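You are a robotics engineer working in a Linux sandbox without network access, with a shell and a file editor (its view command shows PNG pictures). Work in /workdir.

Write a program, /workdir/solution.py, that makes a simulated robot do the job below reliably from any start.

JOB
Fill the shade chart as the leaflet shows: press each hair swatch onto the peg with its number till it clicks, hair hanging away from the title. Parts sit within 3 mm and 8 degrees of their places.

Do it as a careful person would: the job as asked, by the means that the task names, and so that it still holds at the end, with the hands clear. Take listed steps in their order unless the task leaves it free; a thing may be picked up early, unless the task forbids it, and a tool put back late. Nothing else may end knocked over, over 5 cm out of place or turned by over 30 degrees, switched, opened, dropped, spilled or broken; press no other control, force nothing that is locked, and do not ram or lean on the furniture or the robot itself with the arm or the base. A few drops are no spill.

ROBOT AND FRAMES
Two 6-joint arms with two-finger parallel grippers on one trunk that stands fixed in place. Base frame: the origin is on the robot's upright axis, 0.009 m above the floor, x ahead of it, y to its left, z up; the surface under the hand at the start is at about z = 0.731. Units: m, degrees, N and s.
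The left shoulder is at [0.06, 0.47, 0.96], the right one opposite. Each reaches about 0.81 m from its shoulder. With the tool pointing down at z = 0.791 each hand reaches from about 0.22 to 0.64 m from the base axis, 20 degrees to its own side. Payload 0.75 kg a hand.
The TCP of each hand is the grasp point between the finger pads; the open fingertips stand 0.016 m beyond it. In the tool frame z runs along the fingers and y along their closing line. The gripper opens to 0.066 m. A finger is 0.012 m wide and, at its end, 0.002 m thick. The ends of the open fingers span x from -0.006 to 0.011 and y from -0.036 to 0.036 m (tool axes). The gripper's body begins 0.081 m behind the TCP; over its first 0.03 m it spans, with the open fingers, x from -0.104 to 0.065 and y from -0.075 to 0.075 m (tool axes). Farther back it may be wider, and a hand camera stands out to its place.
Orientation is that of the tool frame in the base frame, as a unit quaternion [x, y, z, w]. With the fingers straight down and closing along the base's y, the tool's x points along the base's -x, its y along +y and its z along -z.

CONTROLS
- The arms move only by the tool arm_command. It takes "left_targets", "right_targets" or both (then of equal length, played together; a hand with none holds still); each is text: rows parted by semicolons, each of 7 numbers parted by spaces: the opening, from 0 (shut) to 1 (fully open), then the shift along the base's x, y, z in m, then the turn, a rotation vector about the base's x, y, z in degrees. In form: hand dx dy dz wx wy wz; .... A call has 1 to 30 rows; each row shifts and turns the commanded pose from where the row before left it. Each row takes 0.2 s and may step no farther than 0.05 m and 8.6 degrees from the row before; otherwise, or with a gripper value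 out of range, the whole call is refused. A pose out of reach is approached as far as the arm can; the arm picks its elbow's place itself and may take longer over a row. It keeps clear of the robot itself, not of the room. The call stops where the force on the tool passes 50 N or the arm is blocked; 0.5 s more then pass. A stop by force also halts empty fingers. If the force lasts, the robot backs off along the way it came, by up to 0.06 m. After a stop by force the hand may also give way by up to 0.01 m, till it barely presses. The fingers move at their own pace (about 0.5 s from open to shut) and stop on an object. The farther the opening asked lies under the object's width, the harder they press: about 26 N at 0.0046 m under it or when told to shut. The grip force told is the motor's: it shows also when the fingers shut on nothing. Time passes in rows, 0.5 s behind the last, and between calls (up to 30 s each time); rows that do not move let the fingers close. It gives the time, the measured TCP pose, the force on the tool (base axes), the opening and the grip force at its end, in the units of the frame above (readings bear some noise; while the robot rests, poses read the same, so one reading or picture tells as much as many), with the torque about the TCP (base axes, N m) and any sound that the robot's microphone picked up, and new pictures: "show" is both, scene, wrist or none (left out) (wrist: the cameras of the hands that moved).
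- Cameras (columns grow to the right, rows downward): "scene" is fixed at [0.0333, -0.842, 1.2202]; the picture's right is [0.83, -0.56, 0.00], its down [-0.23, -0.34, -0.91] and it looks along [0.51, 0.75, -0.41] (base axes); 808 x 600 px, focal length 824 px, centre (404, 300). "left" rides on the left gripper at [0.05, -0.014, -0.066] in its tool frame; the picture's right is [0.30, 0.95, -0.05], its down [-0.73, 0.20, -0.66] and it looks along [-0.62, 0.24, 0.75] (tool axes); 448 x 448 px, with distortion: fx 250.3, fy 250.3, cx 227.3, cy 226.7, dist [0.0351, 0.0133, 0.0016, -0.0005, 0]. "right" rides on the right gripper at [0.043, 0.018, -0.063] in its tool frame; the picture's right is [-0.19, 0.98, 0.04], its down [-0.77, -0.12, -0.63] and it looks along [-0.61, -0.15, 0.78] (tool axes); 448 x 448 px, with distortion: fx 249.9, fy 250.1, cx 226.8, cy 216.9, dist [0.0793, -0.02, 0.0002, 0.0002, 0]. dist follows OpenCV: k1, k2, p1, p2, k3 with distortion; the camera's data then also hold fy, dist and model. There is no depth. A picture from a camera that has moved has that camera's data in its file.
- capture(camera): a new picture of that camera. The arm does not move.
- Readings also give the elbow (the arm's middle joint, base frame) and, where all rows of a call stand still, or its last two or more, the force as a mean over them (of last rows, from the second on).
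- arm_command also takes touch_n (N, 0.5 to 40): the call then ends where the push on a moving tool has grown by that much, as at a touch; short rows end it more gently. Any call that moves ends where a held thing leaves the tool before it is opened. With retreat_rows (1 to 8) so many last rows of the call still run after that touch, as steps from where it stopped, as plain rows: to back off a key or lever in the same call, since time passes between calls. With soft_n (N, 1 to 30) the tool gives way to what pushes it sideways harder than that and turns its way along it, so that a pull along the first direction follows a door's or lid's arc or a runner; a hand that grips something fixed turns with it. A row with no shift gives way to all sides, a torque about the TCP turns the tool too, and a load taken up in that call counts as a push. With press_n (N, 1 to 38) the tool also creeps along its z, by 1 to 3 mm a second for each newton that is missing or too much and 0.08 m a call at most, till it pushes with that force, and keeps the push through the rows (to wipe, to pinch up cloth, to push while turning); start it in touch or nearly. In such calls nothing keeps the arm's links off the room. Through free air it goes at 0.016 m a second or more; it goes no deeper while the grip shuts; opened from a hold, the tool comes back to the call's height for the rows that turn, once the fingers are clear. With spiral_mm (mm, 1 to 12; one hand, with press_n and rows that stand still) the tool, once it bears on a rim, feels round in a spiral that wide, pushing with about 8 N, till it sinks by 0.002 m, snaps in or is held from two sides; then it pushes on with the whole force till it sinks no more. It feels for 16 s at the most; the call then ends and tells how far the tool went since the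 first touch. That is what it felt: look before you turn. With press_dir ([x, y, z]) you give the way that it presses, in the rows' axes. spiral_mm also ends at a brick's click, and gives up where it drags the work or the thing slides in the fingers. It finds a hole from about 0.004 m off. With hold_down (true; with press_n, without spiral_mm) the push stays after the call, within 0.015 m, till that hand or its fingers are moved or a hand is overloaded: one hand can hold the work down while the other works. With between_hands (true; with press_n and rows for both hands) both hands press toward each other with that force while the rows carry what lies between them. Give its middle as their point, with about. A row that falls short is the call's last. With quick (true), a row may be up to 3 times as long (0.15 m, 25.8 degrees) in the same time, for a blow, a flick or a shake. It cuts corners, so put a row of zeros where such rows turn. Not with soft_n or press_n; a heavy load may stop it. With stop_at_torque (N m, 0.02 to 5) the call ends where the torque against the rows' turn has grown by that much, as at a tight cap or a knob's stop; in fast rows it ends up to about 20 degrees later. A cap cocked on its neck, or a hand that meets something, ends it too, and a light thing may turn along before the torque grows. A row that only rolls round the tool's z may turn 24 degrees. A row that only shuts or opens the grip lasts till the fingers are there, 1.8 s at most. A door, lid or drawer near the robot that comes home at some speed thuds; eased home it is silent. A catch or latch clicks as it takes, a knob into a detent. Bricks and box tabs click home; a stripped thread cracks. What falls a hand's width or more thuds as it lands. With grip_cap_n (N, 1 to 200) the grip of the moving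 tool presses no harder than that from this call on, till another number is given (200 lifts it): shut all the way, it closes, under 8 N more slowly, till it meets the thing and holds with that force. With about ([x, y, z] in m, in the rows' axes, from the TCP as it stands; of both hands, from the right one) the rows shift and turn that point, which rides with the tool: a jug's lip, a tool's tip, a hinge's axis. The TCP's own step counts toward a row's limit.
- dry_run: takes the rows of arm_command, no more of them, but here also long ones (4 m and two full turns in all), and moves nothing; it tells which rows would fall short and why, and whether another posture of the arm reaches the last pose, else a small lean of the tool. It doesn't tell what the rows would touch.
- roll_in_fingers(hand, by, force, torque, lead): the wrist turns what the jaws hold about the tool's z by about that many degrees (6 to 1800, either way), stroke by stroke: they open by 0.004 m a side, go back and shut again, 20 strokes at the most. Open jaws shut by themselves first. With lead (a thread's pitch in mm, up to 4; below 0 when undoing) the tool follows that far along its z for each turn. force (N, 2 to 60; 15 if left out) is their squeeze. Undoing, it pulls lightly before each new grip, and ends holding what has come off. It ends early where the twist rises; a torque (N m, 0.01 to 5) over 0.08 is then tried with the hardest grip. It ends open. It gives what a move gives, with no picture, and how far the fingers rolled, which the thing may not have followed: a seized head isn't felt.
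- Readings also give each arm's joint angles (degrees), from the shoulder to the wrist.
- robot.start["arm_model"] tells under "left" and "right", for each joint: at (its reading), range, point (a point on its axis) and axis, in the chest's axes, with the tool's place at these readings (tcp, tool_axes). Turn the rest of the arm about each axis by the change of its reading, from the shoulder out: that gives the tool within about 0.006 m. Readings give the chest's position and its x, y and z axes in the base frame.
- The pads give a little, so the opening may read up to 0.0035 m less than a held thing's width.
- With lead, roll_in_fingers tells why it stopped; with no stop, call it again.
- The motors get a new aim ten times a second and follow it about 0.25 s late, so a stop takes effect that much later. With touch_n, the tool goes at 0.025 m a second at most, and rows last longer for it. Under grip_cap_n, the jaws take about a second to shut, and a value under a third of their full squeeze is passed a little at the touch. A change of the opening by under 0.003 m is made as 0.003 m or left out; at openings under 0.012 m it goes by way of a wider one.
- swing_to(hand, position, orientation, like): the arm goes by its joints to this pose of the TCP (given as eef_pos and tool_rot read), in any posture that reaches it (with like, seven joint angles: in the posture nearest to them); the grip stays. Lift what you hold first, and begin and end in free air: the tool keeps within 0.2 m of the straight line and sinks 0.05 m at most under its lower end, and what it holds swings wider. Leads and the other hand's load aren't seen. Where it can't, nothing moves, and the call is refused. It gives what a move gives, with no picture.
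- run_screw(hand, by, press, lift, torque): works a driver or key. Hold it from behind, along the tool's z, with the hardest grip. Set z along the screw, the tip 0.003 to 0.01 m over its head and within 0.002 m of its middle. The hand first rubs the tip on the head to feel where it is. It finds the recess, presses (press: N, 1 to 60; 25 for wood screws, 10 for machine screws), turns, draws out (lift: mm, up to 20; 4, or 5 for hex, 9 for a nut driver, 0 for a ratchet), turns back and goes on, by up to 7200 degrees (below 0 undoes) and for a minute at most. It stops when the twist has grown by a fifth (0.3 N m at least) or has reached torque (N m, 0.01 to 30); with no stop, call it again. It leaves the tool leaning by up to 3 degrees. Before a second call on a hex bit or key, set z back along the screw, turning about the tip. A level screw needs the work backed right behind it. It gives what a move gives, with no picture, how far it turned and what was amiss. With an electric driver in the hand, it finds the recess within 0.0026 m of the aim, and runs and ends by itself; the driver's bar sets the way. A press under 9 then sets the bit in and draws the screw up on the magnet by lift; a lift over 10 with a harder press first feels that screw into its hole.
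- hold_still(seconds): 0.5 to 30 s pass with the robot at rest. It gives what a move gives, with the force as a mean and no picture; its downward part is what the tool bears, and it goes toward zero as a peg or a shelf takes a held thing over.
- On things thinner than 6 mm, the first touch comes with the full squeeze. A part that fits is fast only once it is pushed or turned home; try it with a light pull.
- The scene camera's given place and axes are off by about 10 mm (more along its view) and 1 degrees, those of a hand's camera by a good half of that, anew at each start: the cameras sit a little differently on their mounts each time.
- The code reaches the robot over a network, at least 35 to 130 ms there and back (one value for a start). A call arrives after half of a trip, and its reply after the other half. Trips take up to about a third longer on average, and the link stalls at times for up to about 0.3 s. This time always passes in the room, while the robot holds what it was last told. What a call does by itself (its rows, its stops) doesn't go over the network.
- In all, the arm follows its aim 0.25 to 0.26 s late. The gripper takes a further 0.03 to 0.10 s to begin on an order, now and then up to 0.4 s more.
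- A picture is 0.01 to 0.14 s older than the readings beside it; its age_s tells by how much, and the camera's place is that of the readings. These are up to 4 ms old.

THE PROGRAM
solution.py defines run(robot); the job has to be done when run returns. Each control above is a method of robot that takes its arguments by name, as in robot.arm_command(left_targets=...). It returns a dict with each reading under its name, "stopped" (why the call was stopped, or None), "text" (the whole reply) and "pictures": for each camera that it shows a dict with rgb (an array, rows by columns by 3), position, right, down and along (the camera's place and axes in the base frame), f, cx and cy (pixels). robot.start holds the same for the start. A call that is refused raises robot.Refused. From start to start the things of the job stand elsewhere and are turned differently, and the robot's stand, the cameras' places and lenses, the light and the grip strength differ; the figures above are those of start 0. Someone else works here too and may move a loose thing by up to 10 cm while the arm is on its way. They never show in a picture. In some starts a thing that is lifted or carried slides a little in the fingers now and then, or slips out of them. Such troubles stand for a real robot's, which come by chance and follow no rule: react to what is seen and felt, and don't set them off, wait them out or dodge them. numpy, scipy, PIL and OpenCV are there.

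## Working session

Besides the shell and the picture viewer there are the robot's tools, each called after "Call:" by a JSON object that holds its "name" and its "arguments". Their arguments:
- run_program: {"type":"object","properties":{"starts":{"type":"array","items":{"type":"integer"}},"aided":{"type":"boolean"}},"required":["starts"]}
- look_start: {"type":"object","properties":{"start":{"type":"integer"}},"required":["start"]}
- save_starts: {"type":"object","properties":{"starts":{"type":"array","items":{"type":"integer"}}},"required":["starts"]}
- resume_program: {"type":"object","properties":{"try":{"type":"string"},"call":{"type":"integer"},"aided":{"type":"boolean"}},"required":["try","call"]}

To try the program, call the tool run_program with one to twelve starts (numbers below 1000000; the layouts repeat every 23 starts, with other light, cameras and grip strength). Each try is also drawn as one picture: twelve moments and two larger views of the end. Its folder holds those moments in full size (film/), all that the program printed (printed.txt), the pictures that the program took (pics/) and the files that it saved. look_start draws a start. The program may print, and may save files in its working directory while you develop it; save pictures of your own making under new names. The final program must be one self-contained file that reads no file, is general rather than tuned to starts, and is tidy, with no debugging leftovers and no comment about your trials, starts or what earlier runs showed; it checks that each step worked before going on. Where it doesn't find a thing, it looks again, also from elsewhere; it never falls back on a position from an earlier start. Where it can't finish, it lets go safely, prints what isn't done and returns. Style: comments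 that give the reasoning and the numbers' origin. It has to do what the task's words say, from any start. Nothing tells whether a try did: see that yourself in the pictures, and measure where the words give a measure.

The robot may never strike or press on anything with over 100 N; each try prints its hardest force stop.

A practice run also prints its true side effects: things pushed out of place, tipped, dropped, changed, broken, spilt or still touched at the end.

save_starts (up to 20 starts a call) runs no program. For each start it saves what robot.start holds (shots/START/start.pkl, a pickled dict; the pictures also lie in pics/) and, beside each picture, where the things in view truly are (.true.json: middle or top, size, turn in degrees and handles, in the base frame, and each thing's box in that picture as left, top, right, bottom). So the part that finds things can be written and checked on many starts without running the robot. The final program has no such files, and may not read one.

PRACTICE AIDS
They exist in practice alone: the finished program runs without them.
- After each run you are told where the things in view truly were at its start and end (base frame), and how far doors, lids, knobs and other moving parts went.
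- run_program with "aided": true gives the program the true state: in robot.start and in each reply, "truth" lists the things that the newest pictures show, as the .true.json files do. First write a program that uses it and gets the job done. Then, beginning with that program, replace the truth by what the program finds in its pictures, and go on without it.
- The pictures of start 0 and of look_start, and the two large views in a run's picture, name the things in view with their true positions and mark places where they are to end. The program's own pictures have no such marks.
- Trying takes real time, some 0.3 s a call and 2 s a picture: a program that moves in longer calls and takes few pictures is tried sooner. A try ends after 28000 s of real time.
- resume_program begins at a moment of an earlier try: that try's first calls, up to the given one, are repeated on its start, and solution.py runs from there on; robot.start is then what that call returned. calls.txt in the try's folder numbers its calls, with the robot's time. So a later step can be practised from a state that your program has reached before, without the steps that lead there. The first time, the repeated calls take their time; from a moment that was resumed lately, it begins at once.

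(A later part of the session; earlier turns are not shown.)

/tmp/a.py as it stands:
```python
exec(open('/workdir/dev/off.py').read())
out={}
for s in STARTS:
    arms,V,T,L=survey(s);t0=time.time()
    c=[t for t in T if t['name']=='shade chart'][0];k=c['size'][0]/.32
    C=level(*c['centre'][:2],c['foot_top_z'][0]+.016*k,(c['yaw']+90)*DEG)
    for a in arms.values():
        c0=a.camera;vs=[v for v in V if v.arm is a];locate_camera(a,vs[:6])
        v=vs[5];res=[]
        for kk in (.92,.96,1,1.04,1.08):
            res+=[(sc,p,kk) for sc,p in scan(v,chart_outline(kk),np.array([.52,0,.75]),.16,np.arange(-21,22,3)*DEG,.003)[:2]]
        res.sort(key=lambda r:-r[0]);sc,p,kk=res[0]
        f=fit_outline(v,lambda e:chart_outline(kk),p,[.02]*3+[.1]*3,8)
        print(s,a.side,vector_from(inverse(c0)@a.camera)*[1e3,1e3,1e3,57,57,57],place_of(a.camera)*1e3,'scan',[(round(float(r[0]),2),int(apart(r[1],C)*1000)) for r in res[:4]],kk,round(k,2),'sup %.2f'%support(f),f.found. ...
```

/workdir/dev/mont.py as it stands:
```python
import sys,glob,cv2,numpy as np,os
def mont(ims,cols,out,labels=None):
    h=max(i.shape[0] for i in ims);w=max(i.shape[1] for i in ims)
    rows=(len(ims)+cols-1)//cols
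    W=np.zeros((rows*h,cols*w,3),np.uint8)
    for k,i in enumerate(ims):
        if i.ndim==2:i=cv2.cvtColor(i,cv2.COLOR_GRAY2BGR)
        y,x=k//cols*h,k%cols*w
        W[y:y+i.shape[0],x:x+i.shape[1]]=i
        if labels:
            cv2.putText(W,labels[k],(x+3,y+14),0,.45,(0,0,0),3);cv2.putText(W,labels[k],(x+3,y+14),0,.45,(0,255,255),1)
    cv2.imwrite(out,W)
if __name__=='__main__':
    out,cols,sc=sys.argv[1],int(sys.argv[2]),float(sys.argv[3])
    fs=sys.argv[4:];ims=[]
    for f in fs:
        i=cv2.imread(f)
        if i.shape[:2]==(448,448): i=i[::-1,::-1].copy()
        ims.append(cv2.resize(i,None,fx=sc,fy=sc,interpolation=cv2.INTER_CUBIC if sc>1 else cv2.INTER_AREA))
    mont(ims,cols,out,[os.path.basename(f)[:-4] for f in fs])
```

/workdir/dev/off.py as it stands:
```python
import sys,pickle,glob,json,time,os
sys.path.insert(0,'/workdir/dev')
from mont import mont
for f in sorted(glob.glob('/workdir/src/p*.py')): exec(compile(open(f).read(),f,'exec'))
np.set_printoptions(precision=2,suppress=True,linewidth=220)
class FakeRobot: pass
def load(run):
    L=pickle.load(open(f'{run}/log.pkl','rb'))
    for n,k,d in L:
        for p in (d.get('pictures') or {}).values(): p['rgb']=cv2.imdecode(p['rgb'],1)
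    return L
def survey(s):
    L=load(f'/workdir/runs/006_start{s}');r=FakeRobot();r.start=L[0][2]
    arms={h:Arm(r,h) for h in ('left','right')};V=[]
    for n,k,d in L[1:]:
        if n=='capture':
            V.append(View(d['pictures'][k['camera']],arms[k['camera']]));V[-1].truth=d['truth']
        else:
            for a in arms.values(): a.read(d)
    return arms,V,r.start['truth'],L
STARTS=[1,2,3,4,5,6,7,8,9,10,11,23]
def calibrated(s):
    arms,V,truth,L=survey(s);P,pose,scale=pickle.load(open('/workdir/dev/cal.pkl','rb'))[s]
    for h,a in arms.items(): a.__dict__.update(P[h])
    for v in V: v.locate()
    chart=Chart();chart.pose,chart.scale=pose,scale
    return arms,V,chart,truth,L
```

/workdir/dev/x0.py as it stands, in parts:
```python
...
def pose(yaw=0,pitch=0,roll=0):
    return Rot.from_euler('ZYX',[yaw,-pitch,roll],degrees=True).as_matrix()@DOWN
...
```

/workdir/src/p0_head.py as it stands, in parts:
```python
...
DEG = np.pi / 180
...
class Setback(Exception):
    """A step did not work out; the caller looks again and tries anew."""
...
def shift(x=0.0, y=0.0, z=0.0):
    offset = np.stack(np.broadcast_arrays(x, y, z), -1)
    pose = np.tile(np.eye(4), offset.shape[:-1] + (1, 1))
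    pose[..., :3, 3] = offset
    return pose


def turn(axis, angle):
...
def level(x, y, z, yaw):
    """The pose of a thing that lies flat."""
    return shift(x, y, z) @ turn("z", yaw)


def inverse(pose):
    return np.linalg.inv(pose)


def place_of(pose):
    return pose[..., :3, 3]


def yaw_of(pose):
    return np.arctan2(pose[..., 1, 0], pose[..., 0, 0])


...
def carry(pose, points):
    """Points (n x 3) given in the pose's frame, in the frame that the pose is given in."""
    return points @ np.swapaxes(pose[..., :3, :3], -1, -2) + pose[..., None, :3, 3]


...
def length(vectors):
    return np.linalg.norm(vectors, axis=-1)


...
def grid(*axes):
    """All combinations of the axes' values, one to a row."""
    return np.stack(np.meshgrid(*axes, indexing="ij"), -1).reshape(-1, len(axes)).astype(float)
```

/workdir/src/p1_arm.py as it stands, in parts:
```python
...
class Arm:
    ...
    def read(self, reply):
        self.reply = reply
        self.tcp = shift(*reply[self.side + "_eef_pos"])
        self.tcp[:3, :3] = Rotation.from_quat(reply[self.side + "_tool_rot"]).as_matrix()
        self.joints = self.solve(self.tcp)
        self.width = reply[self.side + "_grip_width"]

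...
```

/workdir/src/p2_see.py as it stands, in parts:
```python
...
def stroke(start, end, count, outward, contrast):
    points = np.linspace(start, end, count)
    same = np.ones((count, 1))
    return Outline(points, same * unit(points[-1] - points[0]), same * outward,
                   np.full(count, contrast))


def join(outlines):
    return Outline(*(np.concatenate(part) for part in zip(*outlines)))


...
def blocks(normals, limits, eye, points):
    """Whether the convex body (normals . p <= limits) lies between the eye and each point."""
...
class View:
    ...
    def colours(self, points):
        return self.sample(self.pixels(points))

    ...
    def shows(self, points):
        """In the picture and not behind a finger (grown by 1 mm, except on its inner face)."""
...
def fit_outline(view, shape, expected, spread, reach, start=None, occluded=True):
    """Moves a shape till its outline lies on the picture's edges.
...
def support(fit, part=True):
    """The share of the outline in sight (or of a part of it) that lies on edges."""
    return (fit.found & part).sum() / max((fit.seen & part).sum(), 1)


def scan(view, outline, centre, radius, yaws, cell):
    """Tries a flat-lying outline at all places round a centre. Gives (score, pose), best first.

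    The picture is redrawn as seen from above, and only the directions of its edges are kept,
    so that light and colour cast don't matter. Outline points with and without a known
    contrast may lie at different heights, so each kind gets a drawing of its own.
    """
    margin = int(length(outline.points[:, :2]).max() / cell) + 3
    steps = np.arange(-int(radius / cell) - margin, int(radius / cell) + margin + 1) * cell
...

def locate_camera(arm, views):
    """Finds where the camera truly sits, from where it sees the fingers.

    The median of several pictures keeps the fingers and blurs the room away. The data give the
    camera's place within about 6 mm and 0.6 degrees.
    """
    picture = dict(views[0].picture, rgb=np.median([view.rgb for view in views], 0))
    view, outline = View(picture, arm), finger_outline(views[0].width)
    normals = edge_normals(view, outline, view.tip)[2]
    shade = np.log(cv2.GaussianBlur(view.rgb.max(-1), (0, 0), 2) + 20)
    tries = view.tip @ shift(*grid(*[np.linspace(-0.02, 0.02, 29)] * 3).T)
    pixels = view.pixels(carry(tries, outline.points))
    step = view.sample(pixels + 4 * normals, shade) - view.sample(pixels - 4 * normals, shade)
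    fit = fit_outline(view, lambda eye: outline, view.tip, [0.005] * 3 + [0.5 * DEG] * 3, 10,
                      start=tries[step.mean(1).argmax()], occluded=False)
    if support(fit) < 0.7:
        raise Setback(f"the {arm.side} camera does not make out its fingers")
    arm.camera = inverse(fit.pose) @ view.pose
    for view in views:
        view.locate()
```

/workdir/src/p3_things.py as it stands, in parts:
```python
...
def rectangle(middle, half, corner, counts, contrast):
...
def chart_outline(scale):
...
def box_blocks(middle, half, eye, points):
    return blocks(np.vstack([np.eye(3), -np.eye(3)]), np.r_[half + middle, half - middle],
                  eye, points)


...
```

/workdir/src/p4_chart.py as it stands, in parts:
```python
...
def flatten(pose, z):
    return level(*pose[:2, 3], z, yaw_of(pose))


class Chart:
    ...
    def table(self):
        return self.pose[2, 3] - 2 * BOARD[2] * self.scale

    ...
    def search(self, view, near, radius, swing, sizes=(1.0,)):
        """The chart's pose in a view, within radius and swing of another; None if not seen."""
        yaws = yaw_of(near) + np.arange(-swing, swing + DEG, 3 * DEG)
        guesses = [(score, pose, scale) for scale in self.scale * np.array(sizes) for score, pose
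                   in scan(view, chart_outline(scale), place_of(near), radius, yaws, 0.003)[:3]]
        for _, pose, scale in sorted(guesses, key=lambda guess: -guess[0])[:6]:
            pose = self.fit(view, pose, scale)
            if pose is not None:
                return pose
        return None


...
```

```bash
cd /workdir && cat > dev/d2.py <<'EOF'
import numpy as np
np.set_printoptions(precision=2,suppress=True,linewidth=220)
R=np.load('dev/R.npy');s,i,k,q,d,dy,sc,sh,vc,vh,x,y,ex,ey=R.T
good=(d<5)&(abs(dy)<8)
print(len(R),good.sum())
vis=(vc>.7)&(vh>.5)
P=[0,5,25,50,75,95,100]
for n,a in (('q',q),('sc',sc),('sh',sh),('d',d),('dy',dy),('ex',ex),('ey',ey)): print(n,np.percentile(a[good&vis],P),np.percentile(a[~good&vis],P))
acc=vis&(sc>.7)&(sh>.55)
print('false');print(R[acc&~good])
for S in np.unique(s):
    print(S,[int((acc&good&(s==S)&(k==j)).sum()) for j in range(12)])
EOF
python3 dev/d2.py
```

```text
3933 445
q [0.39 0.57 0.72 0.82 0.9  0.96 0.98] [0.22 0.29 0.35 0.43 0.51 0.6  0.77]
sc [0.43 0.83 0.93 0.96 0.98 1.   1.  ] [0.   0.07 0.21 0.33 0.47 0.62 0.93]
sh [0.54 0.67 0.88 0.96 0.98 1.   1.  ] [0.   0.28 0.46 0.59 0.7  0.82 1.  ]
d [0.1  0.43 0.9  1.43 2.06 3.21 4.87] [  5.1    8.83  30.1   49.23  84.32 205.68 342.46]
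dy [-6.43 -0.97 -0.34  0.05  0.38  1.04  7.61] [-179.97 -173.96 -118.83   -4.32   96.1   174.35  179.98]
ex [-4.55 -2.17 -1.18  0.01  0.95  2.49  4.87] [-312.23 -113.69  -50.25   -8.08   12.79  101.79  312.12]
ey [-4.61 -1.42 -0.56  0.02  0.68  1.66  4.59] [-319.98  -93.69  -19.2     0.43   26.42  128.79  326.48]
false
[[   1.      0.      8.      0.72   12.06   -1.51    0.75    0.72    1.      1.      0.53    0.26  -12.06   -0.38]
 [   1.      1.      2.      0.6    52.44 -177.47    0.71    0.8     1.      1.      0.62    0.35  -52.44    0.14]
 [   1.     13.      4.      0.59    6.41    0.18    0.73    0.89    1.      1.      0.5    -0.3     6.19    1.66]
 [   1.     17.      1.      0.62    5.38   -0.24    0.8     0.75    1.      1.      0.51   -0.2     5.38    0.09]
 [   1.     17.      4.      0.59    7.98    1.16    0.73    0.62    1.      1.      0.5    -0.3     7.9     1.11]
 [   2.      0.     11.      0.65    5.77    1.85    0.93    0.71    1.      1.      0.51    0.39    5.67    1.08]
 [   2.      0.     11.      0.6     6.08    1.87    0.93    0.73    1.      1.      0.51    0.39    5.98    1.11]
 [   2.      0.     11.      0.57   16.32    4.55    0.84    0.69    1.      1.      0.5     0.38   16.23    1.69]
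 [   2.      1.      3.      0.67   16.1     3.49    0.84    0.75    1.      1.      0.6     0.36   16.1     0.26]
 [   2.      1.      3.      0.47   32.01  173.85    0.73    0.59    1.      1.      0.65    0.35  -31.85    3.24]
 [   2.      3.      3.      0.64    8.85    9.22    0.72    0.71    1.      1.      0.62    0.35    2.11    8.6 ]
 [   3.      0.      7.      0.56   12.31   -2.94    0.73    0.75    1.      1.      0.52    0.24   12.28    0.8 ]
 [   3.      4.     10.      0.4    47.35  178.52    0.73    0.75    1.      1.      0.34    0.18  -47.19    3.9 ]
 [   4.     13.      0.      0.63    7.55    9.14    0.85    0.76    1.      1.      0.57   -0.23   -1.86    7.32]
 [   5.      3.      4.      0.59   11.77    4.45    0.8     0.68    1.      1.      0.67    0.26   11.77    0.01]
 [   5.      4.      6.      0.59    5.72    8.41    0.73    0.65    1.      1.      0.53    0.23   -1.81    5.42]
 [   5.     13.      3.      0.63   53.11 -168.95    0.8     0.83    1.      1.      0.49   -0.24  -53.04   -2.69]
 [   5.     14.      7.      0.59    5.38    6.85    0.71    0.76    1.      1.      0.63   -0.31   -2.15    4.93]
 [   5.     16.      8.      0.51  196.92   88.48    0.74    0.74    1.      1.      0.68   -0.02   13.76  196.44]
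 [   5.     17.      3.      0.58   52.5   162.47    0.77    0.66    1.      1.      0.48   -0.23  -51.99    7.24]
 [   5.     17.      2.      0.4     6.06    8.04    0.75    0.65    1.      1.      0.39   -0.19    1.17    5.95]
 [   6.      0.     10.      0.49    6.64    4.18    0.78    0.72    1.      1.      0.56    0.25   -2.35    6.21]
 [   6.      3.     10.      0.58    7.54    7.76    0.77    0.76    1.      1.      0.56    0.26   -1.48    7.4 ]
 [   6.     14.      7.      0.55    6.78   -5.56    0.85    0.61    1.      0.61    0.7    -0.23    0.14   -6.78]
 [   6.     15.      7.      0.75    8.77   -8.59    0.74    0.7     1.      1.      0.7    -0.23   -0.39   -8.76]
 [   6.     15.     11.      0.47   40.67 -173.25    0.75    0.7     1.      1.      0.63   -0.28  -40.63   -1.86]
 [   6.     16.     11.      0.57   45.77 -172.7     0.76    0.9     1.      1.      0.62   -0.28  -45.73   -1.85]
 [   7.     13.     10.      0.48   11.44    1.83    0.75    0.59    1.      1.      0.45   -0.29   11.43    0.19]
 [   8.      0.      6.      0.45    6.85  -10.75    0.72    0.97    1.      1.      0.54    0.32    1.75   -6.62]
 [   8.      2.      1.      0.65    6.7     0.92    0.87    0.83    1.      1.      0.65    0.28    6.54   -1.43]
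 [   8.      3.      1.      0.59   15.13    5.34    0.76    0.68    1.      1.      0.65    0.28   15.12    0.65]
 [   8.      4.      0.      0.73    7.85   -9.24    0.73    0.61    1.      1.      0.5     0.21   -1.33   -7.73]
 [   8.      5.      9.      0.57   11.79    2.2     0.8     0.64    1.      0.91    0.57    0.19  -11.72    1.34]
 [   8.     13.      8.      0.58   12.39    4.41    0.8     0.81    1.      1.      0.44   -0.31   12.27    1.73]
 [   8.     16.     10.      0.53  190.     95.22    0.71    0.7     1.      1.      0.69   -0.14 -118.12 -148.82]
 [   8.     16.     10.      0.48  170.7    76.99    0.72    0.78    1.      1.      0.69   -0.16 -115.72 -125.48]
 [   8.     16.     10.      0.47  164.29   75.59    0.73    0.78    1.      1.      0.69   -0.17 -115.22 -117.11]
 [   8.     17.      7.      0.59   11.08   -3.88    0.78    0.72    1.      1.      0.48   -0.24   11.07   -0.35]
 [   8.     17.      7.      0.43    9.15   -8.6     0.75    0.68    1.      1.      0.49   -0.24   -1.01   -9.09]
 [  11.      3.     10.      0.58    5.69    1.8     0.72    0.74    1.      1.      0.57    0.3     0.39    5.68]
 [  11.     16.      2.      0.6    55.03 -171.81    0.73    0.8     1.      1.      0.62   -0.15  -54.95   -2.9 ]
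 [  23.      0.      3.      0.53    8.8    -2.52    0.73    0.68    1.      1.      0.53    0.22    8.77    0.78]
 [  23.      3.      3.      0.52    6.54   -2.08    0.72    0.81    1.      1.      0.53    0.22    6.54    0.02]
 [  23.      4.      3.      0.4    30.66  164.75    0.78    0.57    1.      1.      0.56    0.2   -29.41    8.65]
 [  23.     16.      1.      0.52   11.89   -3.59    0.79    0.64    0.89    0.54    0.64   -0.33  -11.88    0.21]]
1.0 [2, 4, 1, 2, 3, 3, 4, 1, 3, 3, 2, 2]
2.0 [2, 2, 2, 2, 2, 2, 3, 3, 2, 2, 3, 3]
3.0 [4, 3, 1, 3, 3, 2, 3, 4, 4, 2, 3, 1]
4.0 [4, 4, 2, 2, 2, 2, 4, 4, 3, 1, 2, 3]
5.0 [1, 3, 2, 3, 3, 3, 2, 3, 2, 4, 1, 1]
6.0 [4, 4, 5, 3, 1, 3, 2, 2, 3, 3, 6, 3]
7.0 [5, 4, 3, 1, 2, 3, 3, 1, 2, 3, 2, 2]
8.0 [2, 3, 2, 1, 2, 1, 4, 5, 3, 2, 7, 3]
9.0 [2, 1, 3, 3, 2, 4, 1, 3, 3, 2, 2, 3]
10.0 [2, 2, 1, 2, 3, 3, 2, 3, 3, 2, 1, 4]
11.0 [4, 1, 1, 4, 3, 2, 2, 1, 4, 2, 3, 1]
23.0 [1, 2, 3, 4, 1, 1, 3, 2, 3, 1, 3, 3]
```

```bash
cd /workdir && cat > dev/l1.py <<'EOF'
exec(open('/workdir/dev/off.py').read())
LAY=pickle.load(open('/workdir/dev/lay.pkl','rb'))
ims=[];lab=[]
for s,(st,T) in LAY.items():
    c=[t for t in T if t['name']=='shade chart'][0];l=[t for t in T if t['name']=='chart leaflet'][0]
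    C=level(*c['centre'][:2],0,(c['yaw']+90)*DEG);Lf=level(*l['centre'][:2],0,(l['yaw']+90)*DEG)@shift(-l['size'][1]/2)
    d=inverse(C)@Lf
    print(s,'%.2f'%(c['size'][0]/.32),l['size'],Lf[:2,3]*1000,l['yaw']+90,'rel',d[:2,3]*1000,'%.0f'%(yaw_of(d)/DEG),{t['name'] for t in T})
for s in (1,5,8):
    arms,V,chart,truth,L=calibrated(s)
    for i in (3,5,7,20): ims.append(V[i].picture['rgb'][::-1,::-1,::-1].copy());lab.append(f'{s} {i}')
mont(ims,4,'/workdir/v/m.png',lab)
EOF
python3 dev/l1.py
```

```text
1 1.07 [0.418, 0.192, 0.264] [710.01  81.32] 1.0 rel [173.55  29.3 ] -0 {'chart leaflet', 'shade chart', 'hair swatch'}
2 1.07 [0.411, 0.189, 0.26] [693.5 -19. ] 0.0 rel [170.05 -30.04] 1 {'chart leaflet', 'shade chart', 'hair swatch'}
3 0.93 [0.395, 0.181, 0.25] [719.61 -95.84] -9.0 rel [199.98 -44.1 ] -0 {'chart leaflet', 'shade chart', 'hair swatch'}
4 0.93 [0.424, 0.195, 0.268] [ 685.74 -136.2 ] -4.0 rel [ 181.03 -119.95] -2 {'chart leaflet', 'shade chart', 'hair swatch'}
5 0.95 [0.424, 0.194, 0.268] [712.94 -42.5 ] 8.0 rel [172.17 -76.62] 5 {'chart leaflet', 'shade chart', 'hair swatch'}
6 1.03 [0.442, 0.203, 0.279] [725.5  87. ] 0.0 rel [184.02  62.45] -3 {'chart leaflet', 'shade chart', 'hair swatch'}
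7 1.01 [0.411, 0.188, 0.259] [713.36  81.19] -5.0 rel [189.02  80.97] -0 {'chart leaflet', 'shade chart', 'hair swatch'}
8 1.02 [0.452, 0.207, 0.286] [704.89 -16.98] -5.0 rel [162.37  23.12] 1 {'chart leaflet', 'shade chart', 'hair swatch'}
9 0.99 [0.4, 0.183, 0.253] [691.63  55.21] 3.0 rel [165.02  21.33] 2 {'chart leaflet', 'shade chart', 'hair swatch'}
10 1.03 [0.411, 0.189, 0.26] [686.51 -38.35] -1.0 rel [167.49 -54.44] 0 {'chart leaflet', 'shade chart', 'hair swatch'}
11 1.02 [0.45, 0.206, 0.284] [692.56 105.23] 6.0 rel [157.56  29.93] 0 {'chart leaflet', 'shade chart', 'hair swatch'}
23 0.95 [0.406, 0.186, 0.257] [697.01 -58.62] 1.0 rel [165.01  25.38] 1 {'chart leaflet', 'shade chart', 'hair swatch'}
```

View /workdir/v/m.png

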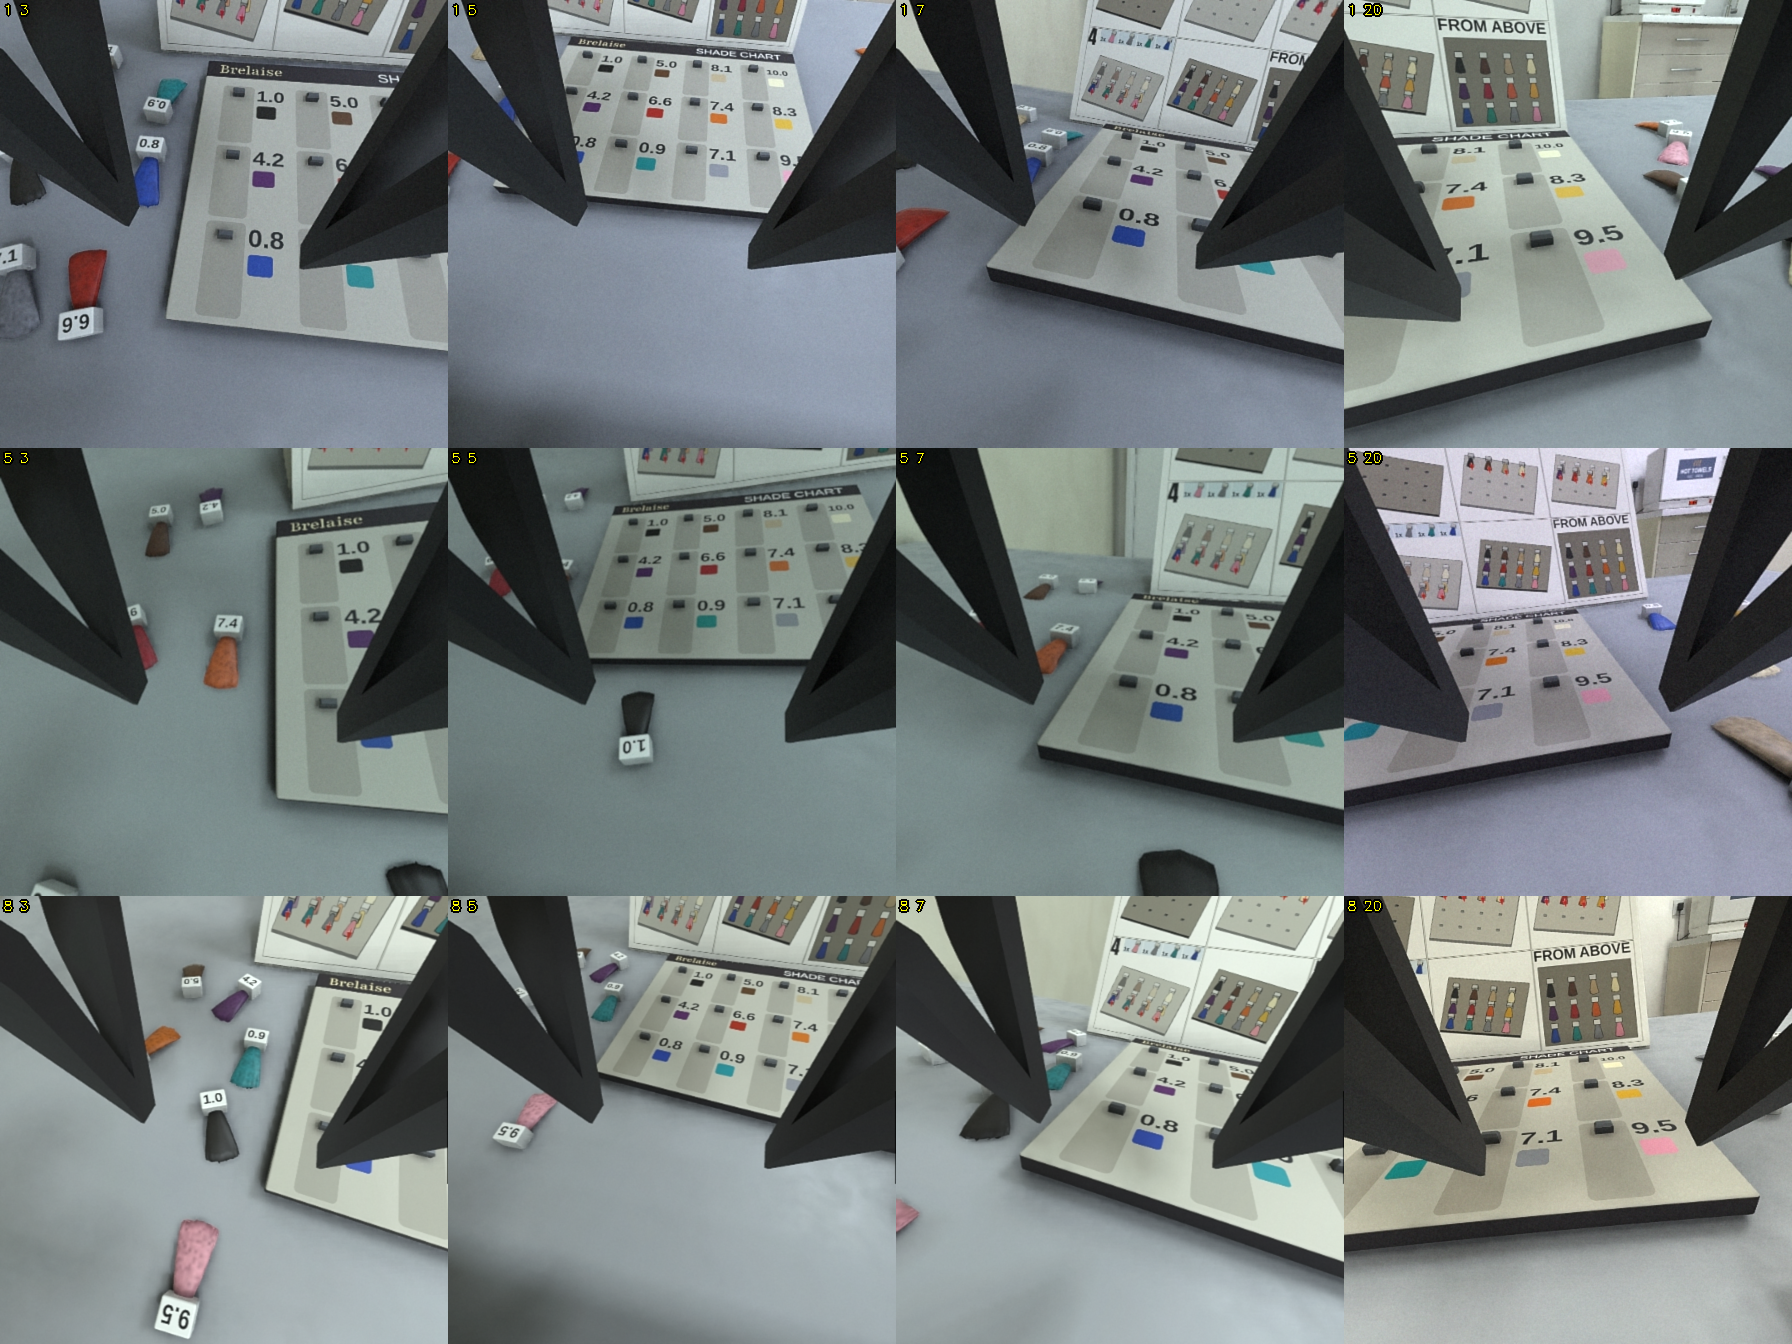

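```bash
cd /workdir && cat >> src/p4_chart.py <<'EOF'
# ---------------------------------------------------------------------------
# The leaflet stands right behind the chart: an obstacle, and it bears pictures of swatches
# ---------------------------------------------------------------------------

LEAFLET_LEAN = 28 * DEG


class Leaflet:
    def __init__(self, chart, views):
        left, right = (self.corner(chart, views, side) for side in (1, -1))
        across = left - right
        self.pose = level(*(left + right) / 2, np.arctan2(-across[0], across[1]))
        self.half_width = length(across) / 2

    @staticmethod
    def corner(chart, views, side):
        """The place where the bright sheet's foot and one leaning edge meet on the table."""
        up = np.array([np.sin(LEAFLET_LEAN), 0, np.cos(LEAFLET_LEAN)])
        edges = join([stroke(-0.005 * side * Y, -0.08 * side * Y, 8, -X, 1),
                      stroke(0.005 * up, 0.11 * up, 12, side * Y, 1)])
        x, y, yaw = grid(np.arange(0.01, 0.13, 0.003), np.arange(0.02, 0.42, 0.003),
                         np.array([-5, 0, 5]) * DEG).T
        board = BOARD * chart.scale
        tries = level(board[0] + x, side * y, -2 * board[2], yaw)
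        score = 0
        for view in (view for view in views if view.arm.sign == side):
            inner, outer = (carry(tries, edges.points + way * edges.outward)
                            for way in (-0.004, 0.004))
            eye = place_of(inverse(chart.pose) @ view.pose)
            seen = ~box_blocks(-board * Z, board, eye, outer)
            shades = []
            for points in (carry(chart.pose, inner), carry(chart.pose, outer)):
                seen &= view.shows(points)
                shades.append(np.log(view.colours(points).mean(-1) + 20))
            score = score + (seen * np.tanh((shades[0] - shades[1]) / 0.1)).sum(1)
        return place_of(chart.pose @ tries[score.argmax()])

    def faces(self):
        """The sheet and its stand as a convex body; the stand is about half as deep as wide."""
        front = [-np.cos(LEAFLET_LEAN), 0, np.sin(LEAFLET_LEAN)]
        return np.array([front, X, Y, -Y]), np.array([0, 1, 1, 1]) * self.half_width

    def gap(self, points):
        normals, limits = self.faces()
        return (carry(inverse(self.pose), points) @ normals.T - limits).max(-1)

    def hides(self, eye, points):
        own = inverse(self.pose)
        return blocks(*self.faces(), carry(own, eye[None])[0], carry(own, points))


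EOF
cat > dev/l2.py <<'EOF'
exec(open('/workdir/dev/off.py').read())
LAY=pickle.load(open('/workdir/dev/lay.pkl','rb'))
for s in STARTS:
    arms,V,chart,truth,L=calibrated(s);sc=chart.scale
    c=[t for t in truth if t['name']=='shade chart'][0];l=[t for t in LAY[s][1] if t['name']=='chart leaflet'][0]
    G=chart.pose@inverse(level(*c['centre'][:2],chart.pose[2,3],(c['yaw']+90)*DEG))
    Lf=G@level(*l['centre'][:2],chart.table,(l['yaw']+90)*DEG)@shift(-l['size'][1]/2)
    t0=time.time();lf=Leaflet(chart,[v for i,v in enumerate(V) if i%13 in (1,2,3,4,5,6,7)])
    d=inverse(Lf)@lf.pose
    print(s,d[:2,3]*1000,'%.1f'%(yaw_of(d)/DEG),'%.0f'%((lf.half_width*2-l['size'][0])*1000),'%.1fs'%(time.time()-t0))
EOF
python3 dev/l2.py
```

```text
1 [10.43 -0.8 ] 0.0 3 6.4s
2 [14.4 70.3] -1.0 -134 5.3s
3 [11.82 68.1 ] 0.6 -127 4.6s
4 [16.14 68.06] 0.2 -135 4.6s
5 [ 8.84 -0.66] 0.2 5 4.2s
6 [ 6.79 -0.6 ] -0.1 4 4.2s
7 [8.33 3.03] -0.0 1 4.3s
8 [6.25 2.27] -0.2 -1 5.2s
9 [ 4.67 -0.5 ] 0.6 0 4.7s
10 [8.19 0.44] -0.8 1 4.9s
11 [11.05  0.07] 0.8 4 6.2s
23 [10.39 -0.06] -0.6 3 5.7s
```

```bash
cd /workdir && python3 - <<'EOF'
p='src/p4_chart.py';t=open(p).read()
t=t.replace('''        left, right = (self.corner(chart, views, side) for side in (1, -1))
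''','''        # Its panels have edges too, so the corners must be as far apart as an A3 sheet's.
        pairs = itertools.product(*(self.corners(chart, views, side) for side in (1, -1)))
        (_, left), (_, right) = max(
            (pair for pair in pairs if 0.36 < length(pair[0][1] - pair[1][1]) < 0.49),
            key=lambda pair: pair[0][0] + pair[1][0])
''')
t=t.replace('''    def corner(chart, views, side):
        """The place where the bright sheet's foot and one leaning edge meet on the table."""''','''    def corners(chart, views, side):
        """Scored places where the bright sheet's foot and one of its edges may meet."""''')
t=t.replace('''        x, y, yaw = grid(np.arange(0.01, 0.13, 0.003), np.arange(0.02, 0.42, 0.003),
                         np.array([-5, 0, 5]) * DEG).T
''','''        aside = np.arange(0.02, 0.42, 0.004)
        y, x = grid(aside, np.arange(0.01, 0.13, 0.003)).T
''')
t=t.replace("tries = level(board[0] + x, side * y, -2 * board[2], yaw)","tries = shift(board[0] + x, side * y, -2 * board[2])")
t=t.replace('''        return place_of(chart.pose @ tries[score.argmax()])
''','''        places = place_of(chart.pose @ tries).reshape(len(aside), -1, 3)
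        return [(row.max(), place[row.argmax()])
                for row, place in zip(score.reshape(len(aside), -1), places)]
''')
open(p,'w').write(t)
EOF
for a in 28 32; do sed "s/^LAY=/LEAFLET_LEAN=$a*DEG;LAY=/" dev/l2.py > /tmp/l$a.py; python3 /tmp/l$a.py > /tmp/l$a.txt & done; wait; paste /tmp/l28.txt /tmp/l32.txt
```

```text
1 [10.43  0.7 ] 0.0 2 1.9s	1 [10.43 -1.3 ] -0.0 6 1.6s
2 [11.7   1.83] -1.4 5 1.5s	2 [11.7   1.83] -1.4 5 2.5s
3 [10.32  0.1 ] 0.0 5 1.1s	3 [11.82  2.1 ] -0.4 9 2.1s
4 [ -8.18 119.74] 7.2 -30 1.5s	4 [ -8.18 119.74] 7.2 -30 1.5s
5 [ 7.39 -0.03] -1.0 1 1.8s	5 [ 7.39 -0.03] -1.0 1 1.1s
6 [ 8.37 -2.02] 0.3 6 1.8s	6 [ 8.37 -2.02] 0.3 6 1.2s
7 [12.83  5.03] -1.2 9 1.4s	7 [14.33  5.03] -0.8 9 1.0s
8 [9.23 0.72] -0.2 4 1.2s	8 [9.26 2.72] -0.3 8 1.0s
9 [6.2  0.45] 0.1 4 2.2s	9 [6.2  0.45] 0.1 4 2.0s
10 [8.19 0.44] -0.8 1 2.2s	10 [ 8.19 -1.56] -0.8 5 1.7s
11 [11.05  0.07] 0.8 2 2.1s	11 [9.55 2.07] 0.4 6 1.4s
23 [11.9   0.42] -1.0 6 1.2s	23 [11.9   0.42] -1.0 6 1.2s
```

```bash
cd /workdir && cat > dev/l3.py <<'EOF'
exec(open('/workdir/dev/off.py').read())
for s in (4,2,3,5):
    arms,V,chart,truth,L=calibrated(s)
    vs=[v for i,v in enumerate(V) if i%13 in (1,2,3,4,5,6,7)]
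    for side in (1,-1):
        c=Leaflet.corners(chart,vs,side);q=np.array([a for a,b in c])
        pk=[i for i in range(len(q)) if q[i]==q[max(i-4,0):i+5].max()];pk.sort(key=lambda i:-q[i])
        print(s,side,[(int(q[i]),(c[i][1][:2]*1000).astype(int).tolist()) for i in pk[:5]])
    if s==4: mont([V[i].picture['rgb'][::-1,::-1,::-1].copy() for i in (2,3,5,7,14,15,16,20)],4,'/workdir/v/m.png')
EOF
python3 dev/l3.py
```

```text
4 1 [(43, [711, 79]), (26, [707, 39]), (26, [709, 11]), (24, [672, 184]), (18, [664, 292])]
4 -1 [(77, [696, -208]), (41, [689, -244]), (40, [691, -276]), (40, [704, -60]), (38, [703, -80])]
2 1 [(62, [714, 196]), (27, [713, 132]), (27, [712, 76]), (26, [712, 112]), (24, [713, 156])]
2 -1 [(77, [710, -83]), (69, [705, -219]), (58, [706, -119]), (54, [705, -183]), (43, [706, -143])]
3 1 [(69, [765, 102]), (43, [759, 42]), (37, [752, -21]), (36, [755, 18]), (13, [815, 167])]
3 -1 [(73, [726, -163]), (68, [702, -292]), (55, [707, -261]), (47, [721, -194]), (39, [717, -218])]
5 1 [(61, [693, 175]), (29, [706, 112]), (25, [715, 68]), (25, [683, 335]), (24, [702, 136])]
5 -1 [(80, [735, -106]), (78, [750, -245]), (60, [745, -209]), (54, [737, -142]), (43, [715, 20])]
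```

View /workdir/v/m.png

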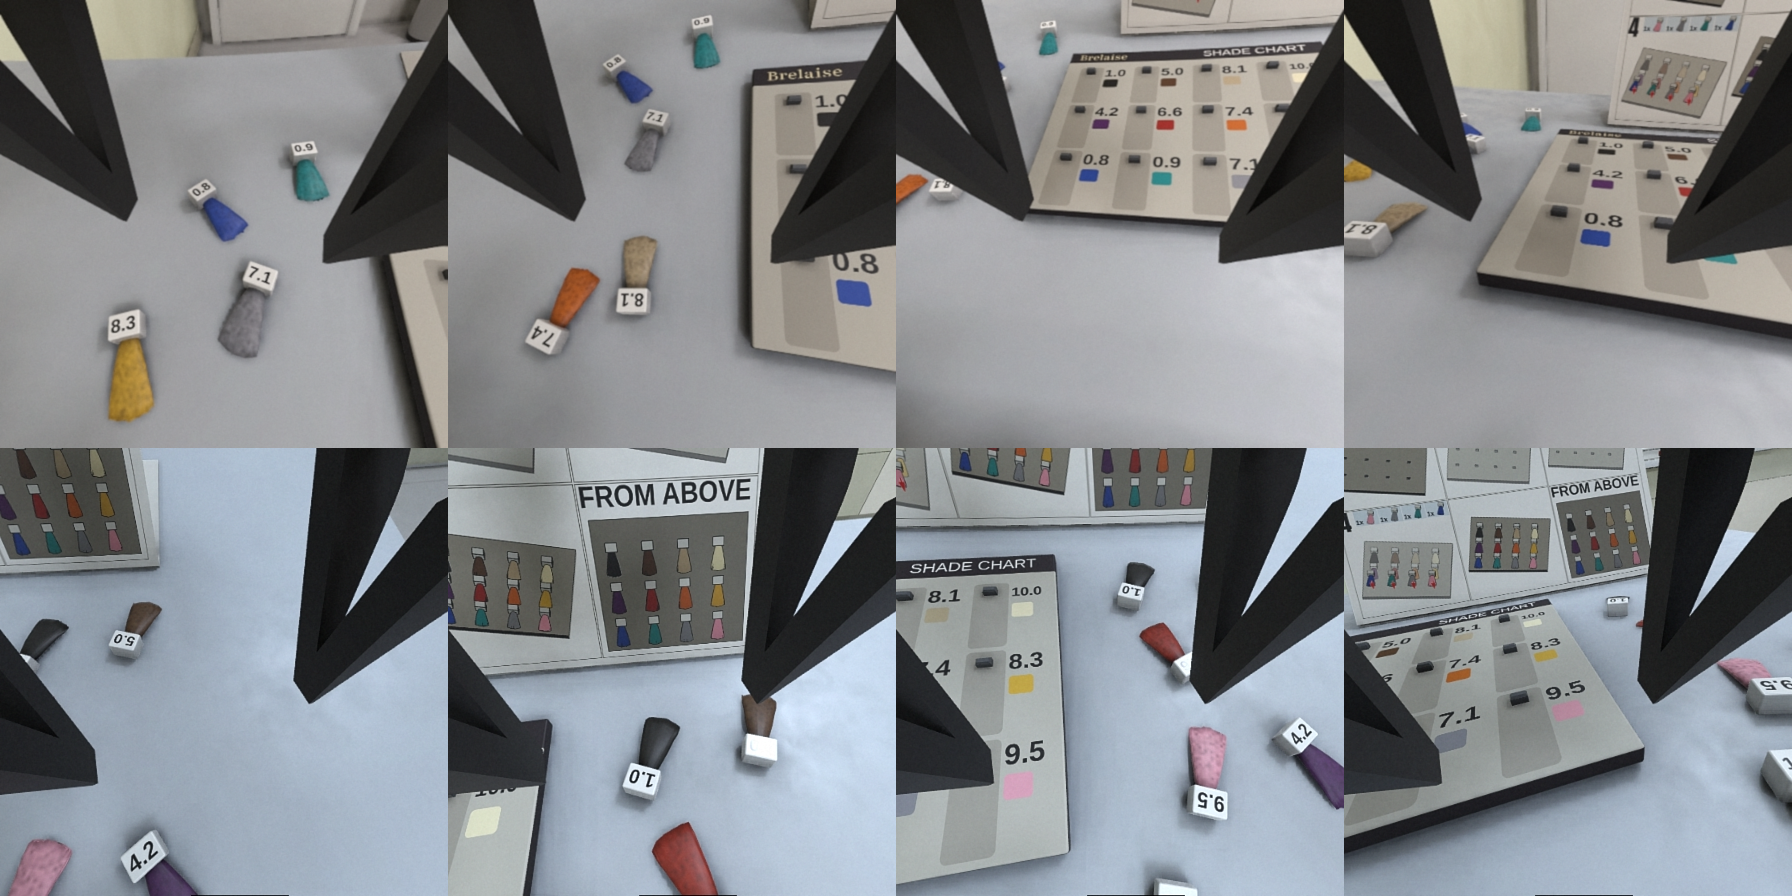

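```bash
cd /workdir && cat > dev/l4.py <<'EOF'
exec(open('/workdir/dev/off.py').read())
LAY=pickle.load(open('/workdir/dev/lay.pkl','rb'));ims=[]
for s,i in ((4,20),(5,20),(3,20),(4,15)):
    arms,V,chart,truth,L=calibrated(s);sc=chart.scale
    c=[t for t in truth if t['name']=='shade chart'][0];l=[t for t in LAY[s][1] if t['name']=='chart leaflet'][0]
    G=chart.pose@inverse(level(*c['centre'][:2],chart.pose[2,3],(c['yaw']+90)*DEG))
    Lf=G@level(*l['centre'][:2],chart.table,(l['yaw']+90)*DEG)@shift(-l['size'][1]/2)@turn('y',-62*DEG)
    W=l['size'][0]
    P=grid((560-np.arange(600))/800*W,(440-np.arange(880))/800*W,[0])
    im=V[i].colours(carry(Lf,P).reshape(600,880,3))[...,::-1].astype(np.uint8).copy()
    cv2.line(im,(0,560),(880,560),(0,0,255));ims.append(im)
mont(ims,2,'/workdir/v/m.png')
EOF
python3 dev/l4.py
```

```text
(no output)
```

View /workdir/v/m.png

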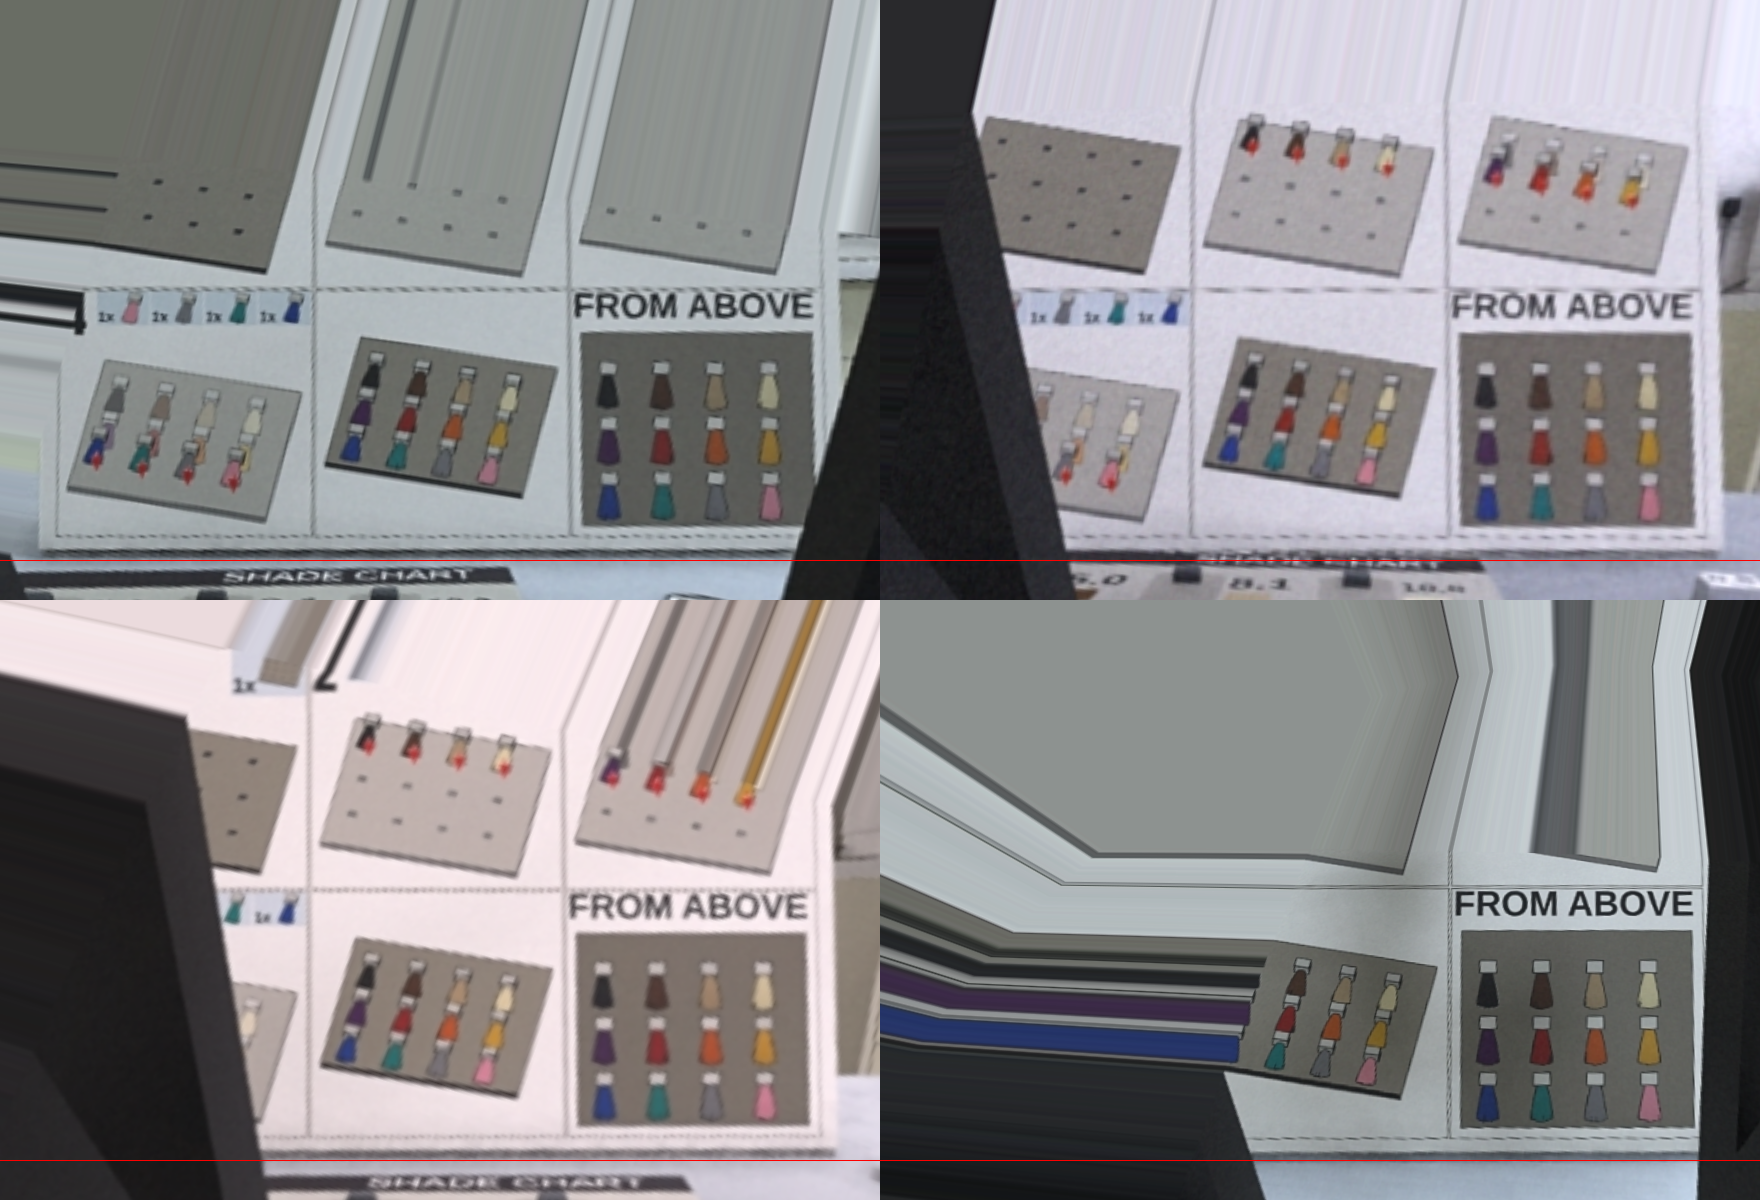

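```bash
cd /workdir && python3 - <<'EOF'
p='src/p2_see.py';t=open(p).read()
a=t.index('def scan(');b=t.index('def locate_camera')
t=t[:a]+'''def scan(view, outline, near, radius, yaws, cell):
    """Tries an outline shifted and turned in the plane of a pose. Gives (score, pose), best first.

    The picture is redrawn as seen square on, and only the directions of its edges are kept, so
    that light and colour cast don't matter. Outline points with and without a known contrast
    may lie at different heights, so each kind gets a drawing of its own.
    """
    margin = int(length(outline.points[:, :2]).max() / cell) + 3
    steps = np.arange(-int(radius / cell) - margin, int(radius / cell) + margin + 1) * cell
    plane = grid(steps, steps, [0]).reshape(len(steps), len(steps), 3)
    signed = outline.contrast != 0
    layers = []
    for kind in (signed, ~signed):
        points = carry(near, plane + Z * outline.points[kind, 2].sum() / max(kind.sum(), 1))
        drawing = cv2.GaussianBlur(np.log(view.colours(points) + 20), (0, 0), 0.7)
        slope = (cv2.Sobel(drawing, -1, 0, 1) + 1j * cv2.Sobel(drawing, -1, 1, 0)) / 8
        slope *= view.shows(points)[..., None]
        faint = 0.015**2    # steps in brightness of 1.5 % a cell count half
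        if kind is signed:
            layer = slope.mean(-1) / np.sqrt(np.abs(slope.mean(-1)) ** 2 + faint)
        else:
            layer = (slope**2).mean(-1) / ((np.abs(slope) ** 2).mean(-1) + faint)
        layers += [layer.real, layer.imag]
    layers = np.stack(layers, -1).astype(np.float32)
    scores = []
    for yaw in yaws:
        cells = np.round(carry(turn("z", yaw), outline.points)[:, :2] / cell).astype(int) + margin
        angle = np.arctan2(outline.outward[:, 1], outline.outward[:, 0]) + yaw
        wanted = [-outline.contrast * np.cos(angle), -outline.contrast * np.sin(angle),
                  ~signed * np.cos(2 * angle), ~signed * np.sin(2 * angle)]
        stencil = np.zeros((2 * margin + 1, 2 * margin + 1, 4), np.float32)
        np.add.at(stencil, tuple(cells.T), np.transpose(wanted) / len(cells))
        scores.append(cv2.matchTemplate(layers, stencil, cv2.TM_CCORR))
    best, which = np.max(scores, 0), np.argmax(scores, 0)
    peaks = np.argwhere((best == cv2.dilate(best, np.ones((7, 7)))) & (best > 0.02))
    peaks = sorted(map(tuple, peaks), key=lambda peak: -best[peak])[:40]
    return [(best[i, j], near @ level(*plane[i + margin, j + margin], yaws[which[i, j]]))
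            for i, j in peaks]


'''+t[b:]
open(p,'w').write(t)
p='src/p4_chart.py';t=open(p).read()
t=t.replace("yaws = yaw_of(near) + np.arange(-swing","yaws = np.arange(-swing").replace("chart_outline(scale), place_of(near), radius","chart_outline(scale), near, radius")
a=t.index('LEAFLET_LEAN =');b=t.index('    def faces(self)')
t=t[:a]+'''LEAFLET_SLOPE = turn("y", -62 * DEG)
# Its dark "from above" panel is the one part that stands out in any light. In sheet widths:
LEAFLET_PANEL = rectangle(np.array([0.164, -0.3205, 0]), [0.121, 0.1445], 0.01, (20, 20), -1)


class Leaflet:
    def __init__(self, chart, views):
        behind = flatten(chart.pose, chart.table) @ shift(BOARD[0] * chart.scale + 0.04)
        guesses = []
        for view, width in itertools.product(views, (0.38, 0.42, 0.46)):
            panel = LEAFLET_PANEL._replace(points=LEAFLET_PANEL.points * width)
            guesses += [(score, pose, view, panel, width) for score, pose
                        in scan(view, panel, behind @ LEAFLET_SLOPE, 0.24, [0], 0.005)[:1]]
        for _, pose, view, panel, width in sorted(guesses, key=lambda guess: -guess[0]):
            fit = fit_outline(view, lambda eye: panel, pose, [0.03] * 3 + [4 * DEG] * 3, 10)
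            if fit.found.mean() > 0.65 and support(fit) > 0.9:
                # Its foot is on the table, which settles its distance and so its size.
                eye, ray = place_of(view.pose), place_of(fit.pose) - place_of(view.pose)
                farther = (chart.table - eye[2]) / ray[2]
                self.pose = level(*eye + farther * ray, yaw_of(fit.pose @ inverse(LEAFLET_SLOPE)))
                self.half_width = farther * width / 2
                return
        raise Setback("the leaflet is not in sight")

'''+t[b:]
t=t.replace('''        front = [-np.cos(LEAFLET_LEAN), 0, np.sin(LEAFLET_LEAN)]
        return np.array([front, X, Y, -Y])''','''        return np.array([LEAFLET_SLOPE[:3, 2], X, Y, -Y])''')
open(p,'w').write(t)
EOF
sed -i 's/if i%13 in (1,2,3,4,5,6,7)/if i%13 in (1,2,7)/' dev/l2.py; python3 dev/l2.py
```

```text
1 [-0.43  0.87] -0.1 4 0.9s
2 [-3.71  2.82] 0.5 3 0.8s
3 [-2.62  2.44] 1.2 4 0.8s
4 [-2.57  0.85] 0.6 5 0.7s
5 [-2.7   2.04] 0.4 6 0.7s
6 [-2.89  0.96] -0.5 2 0.8s
7 [-1.62  3.1 ] -0.2 3 0.7s
8 [-2.4   2.94] 0.3 5 0.7s
9 [-4.42  0.49] 0.3 1 0.7s
10 [-0.94  2.85] 0.2 6 0.7s
11 [-2.73  2.05] 0.3 4 0.7s
23 [-3.4   1.66] 0.1 2 0.7s
```

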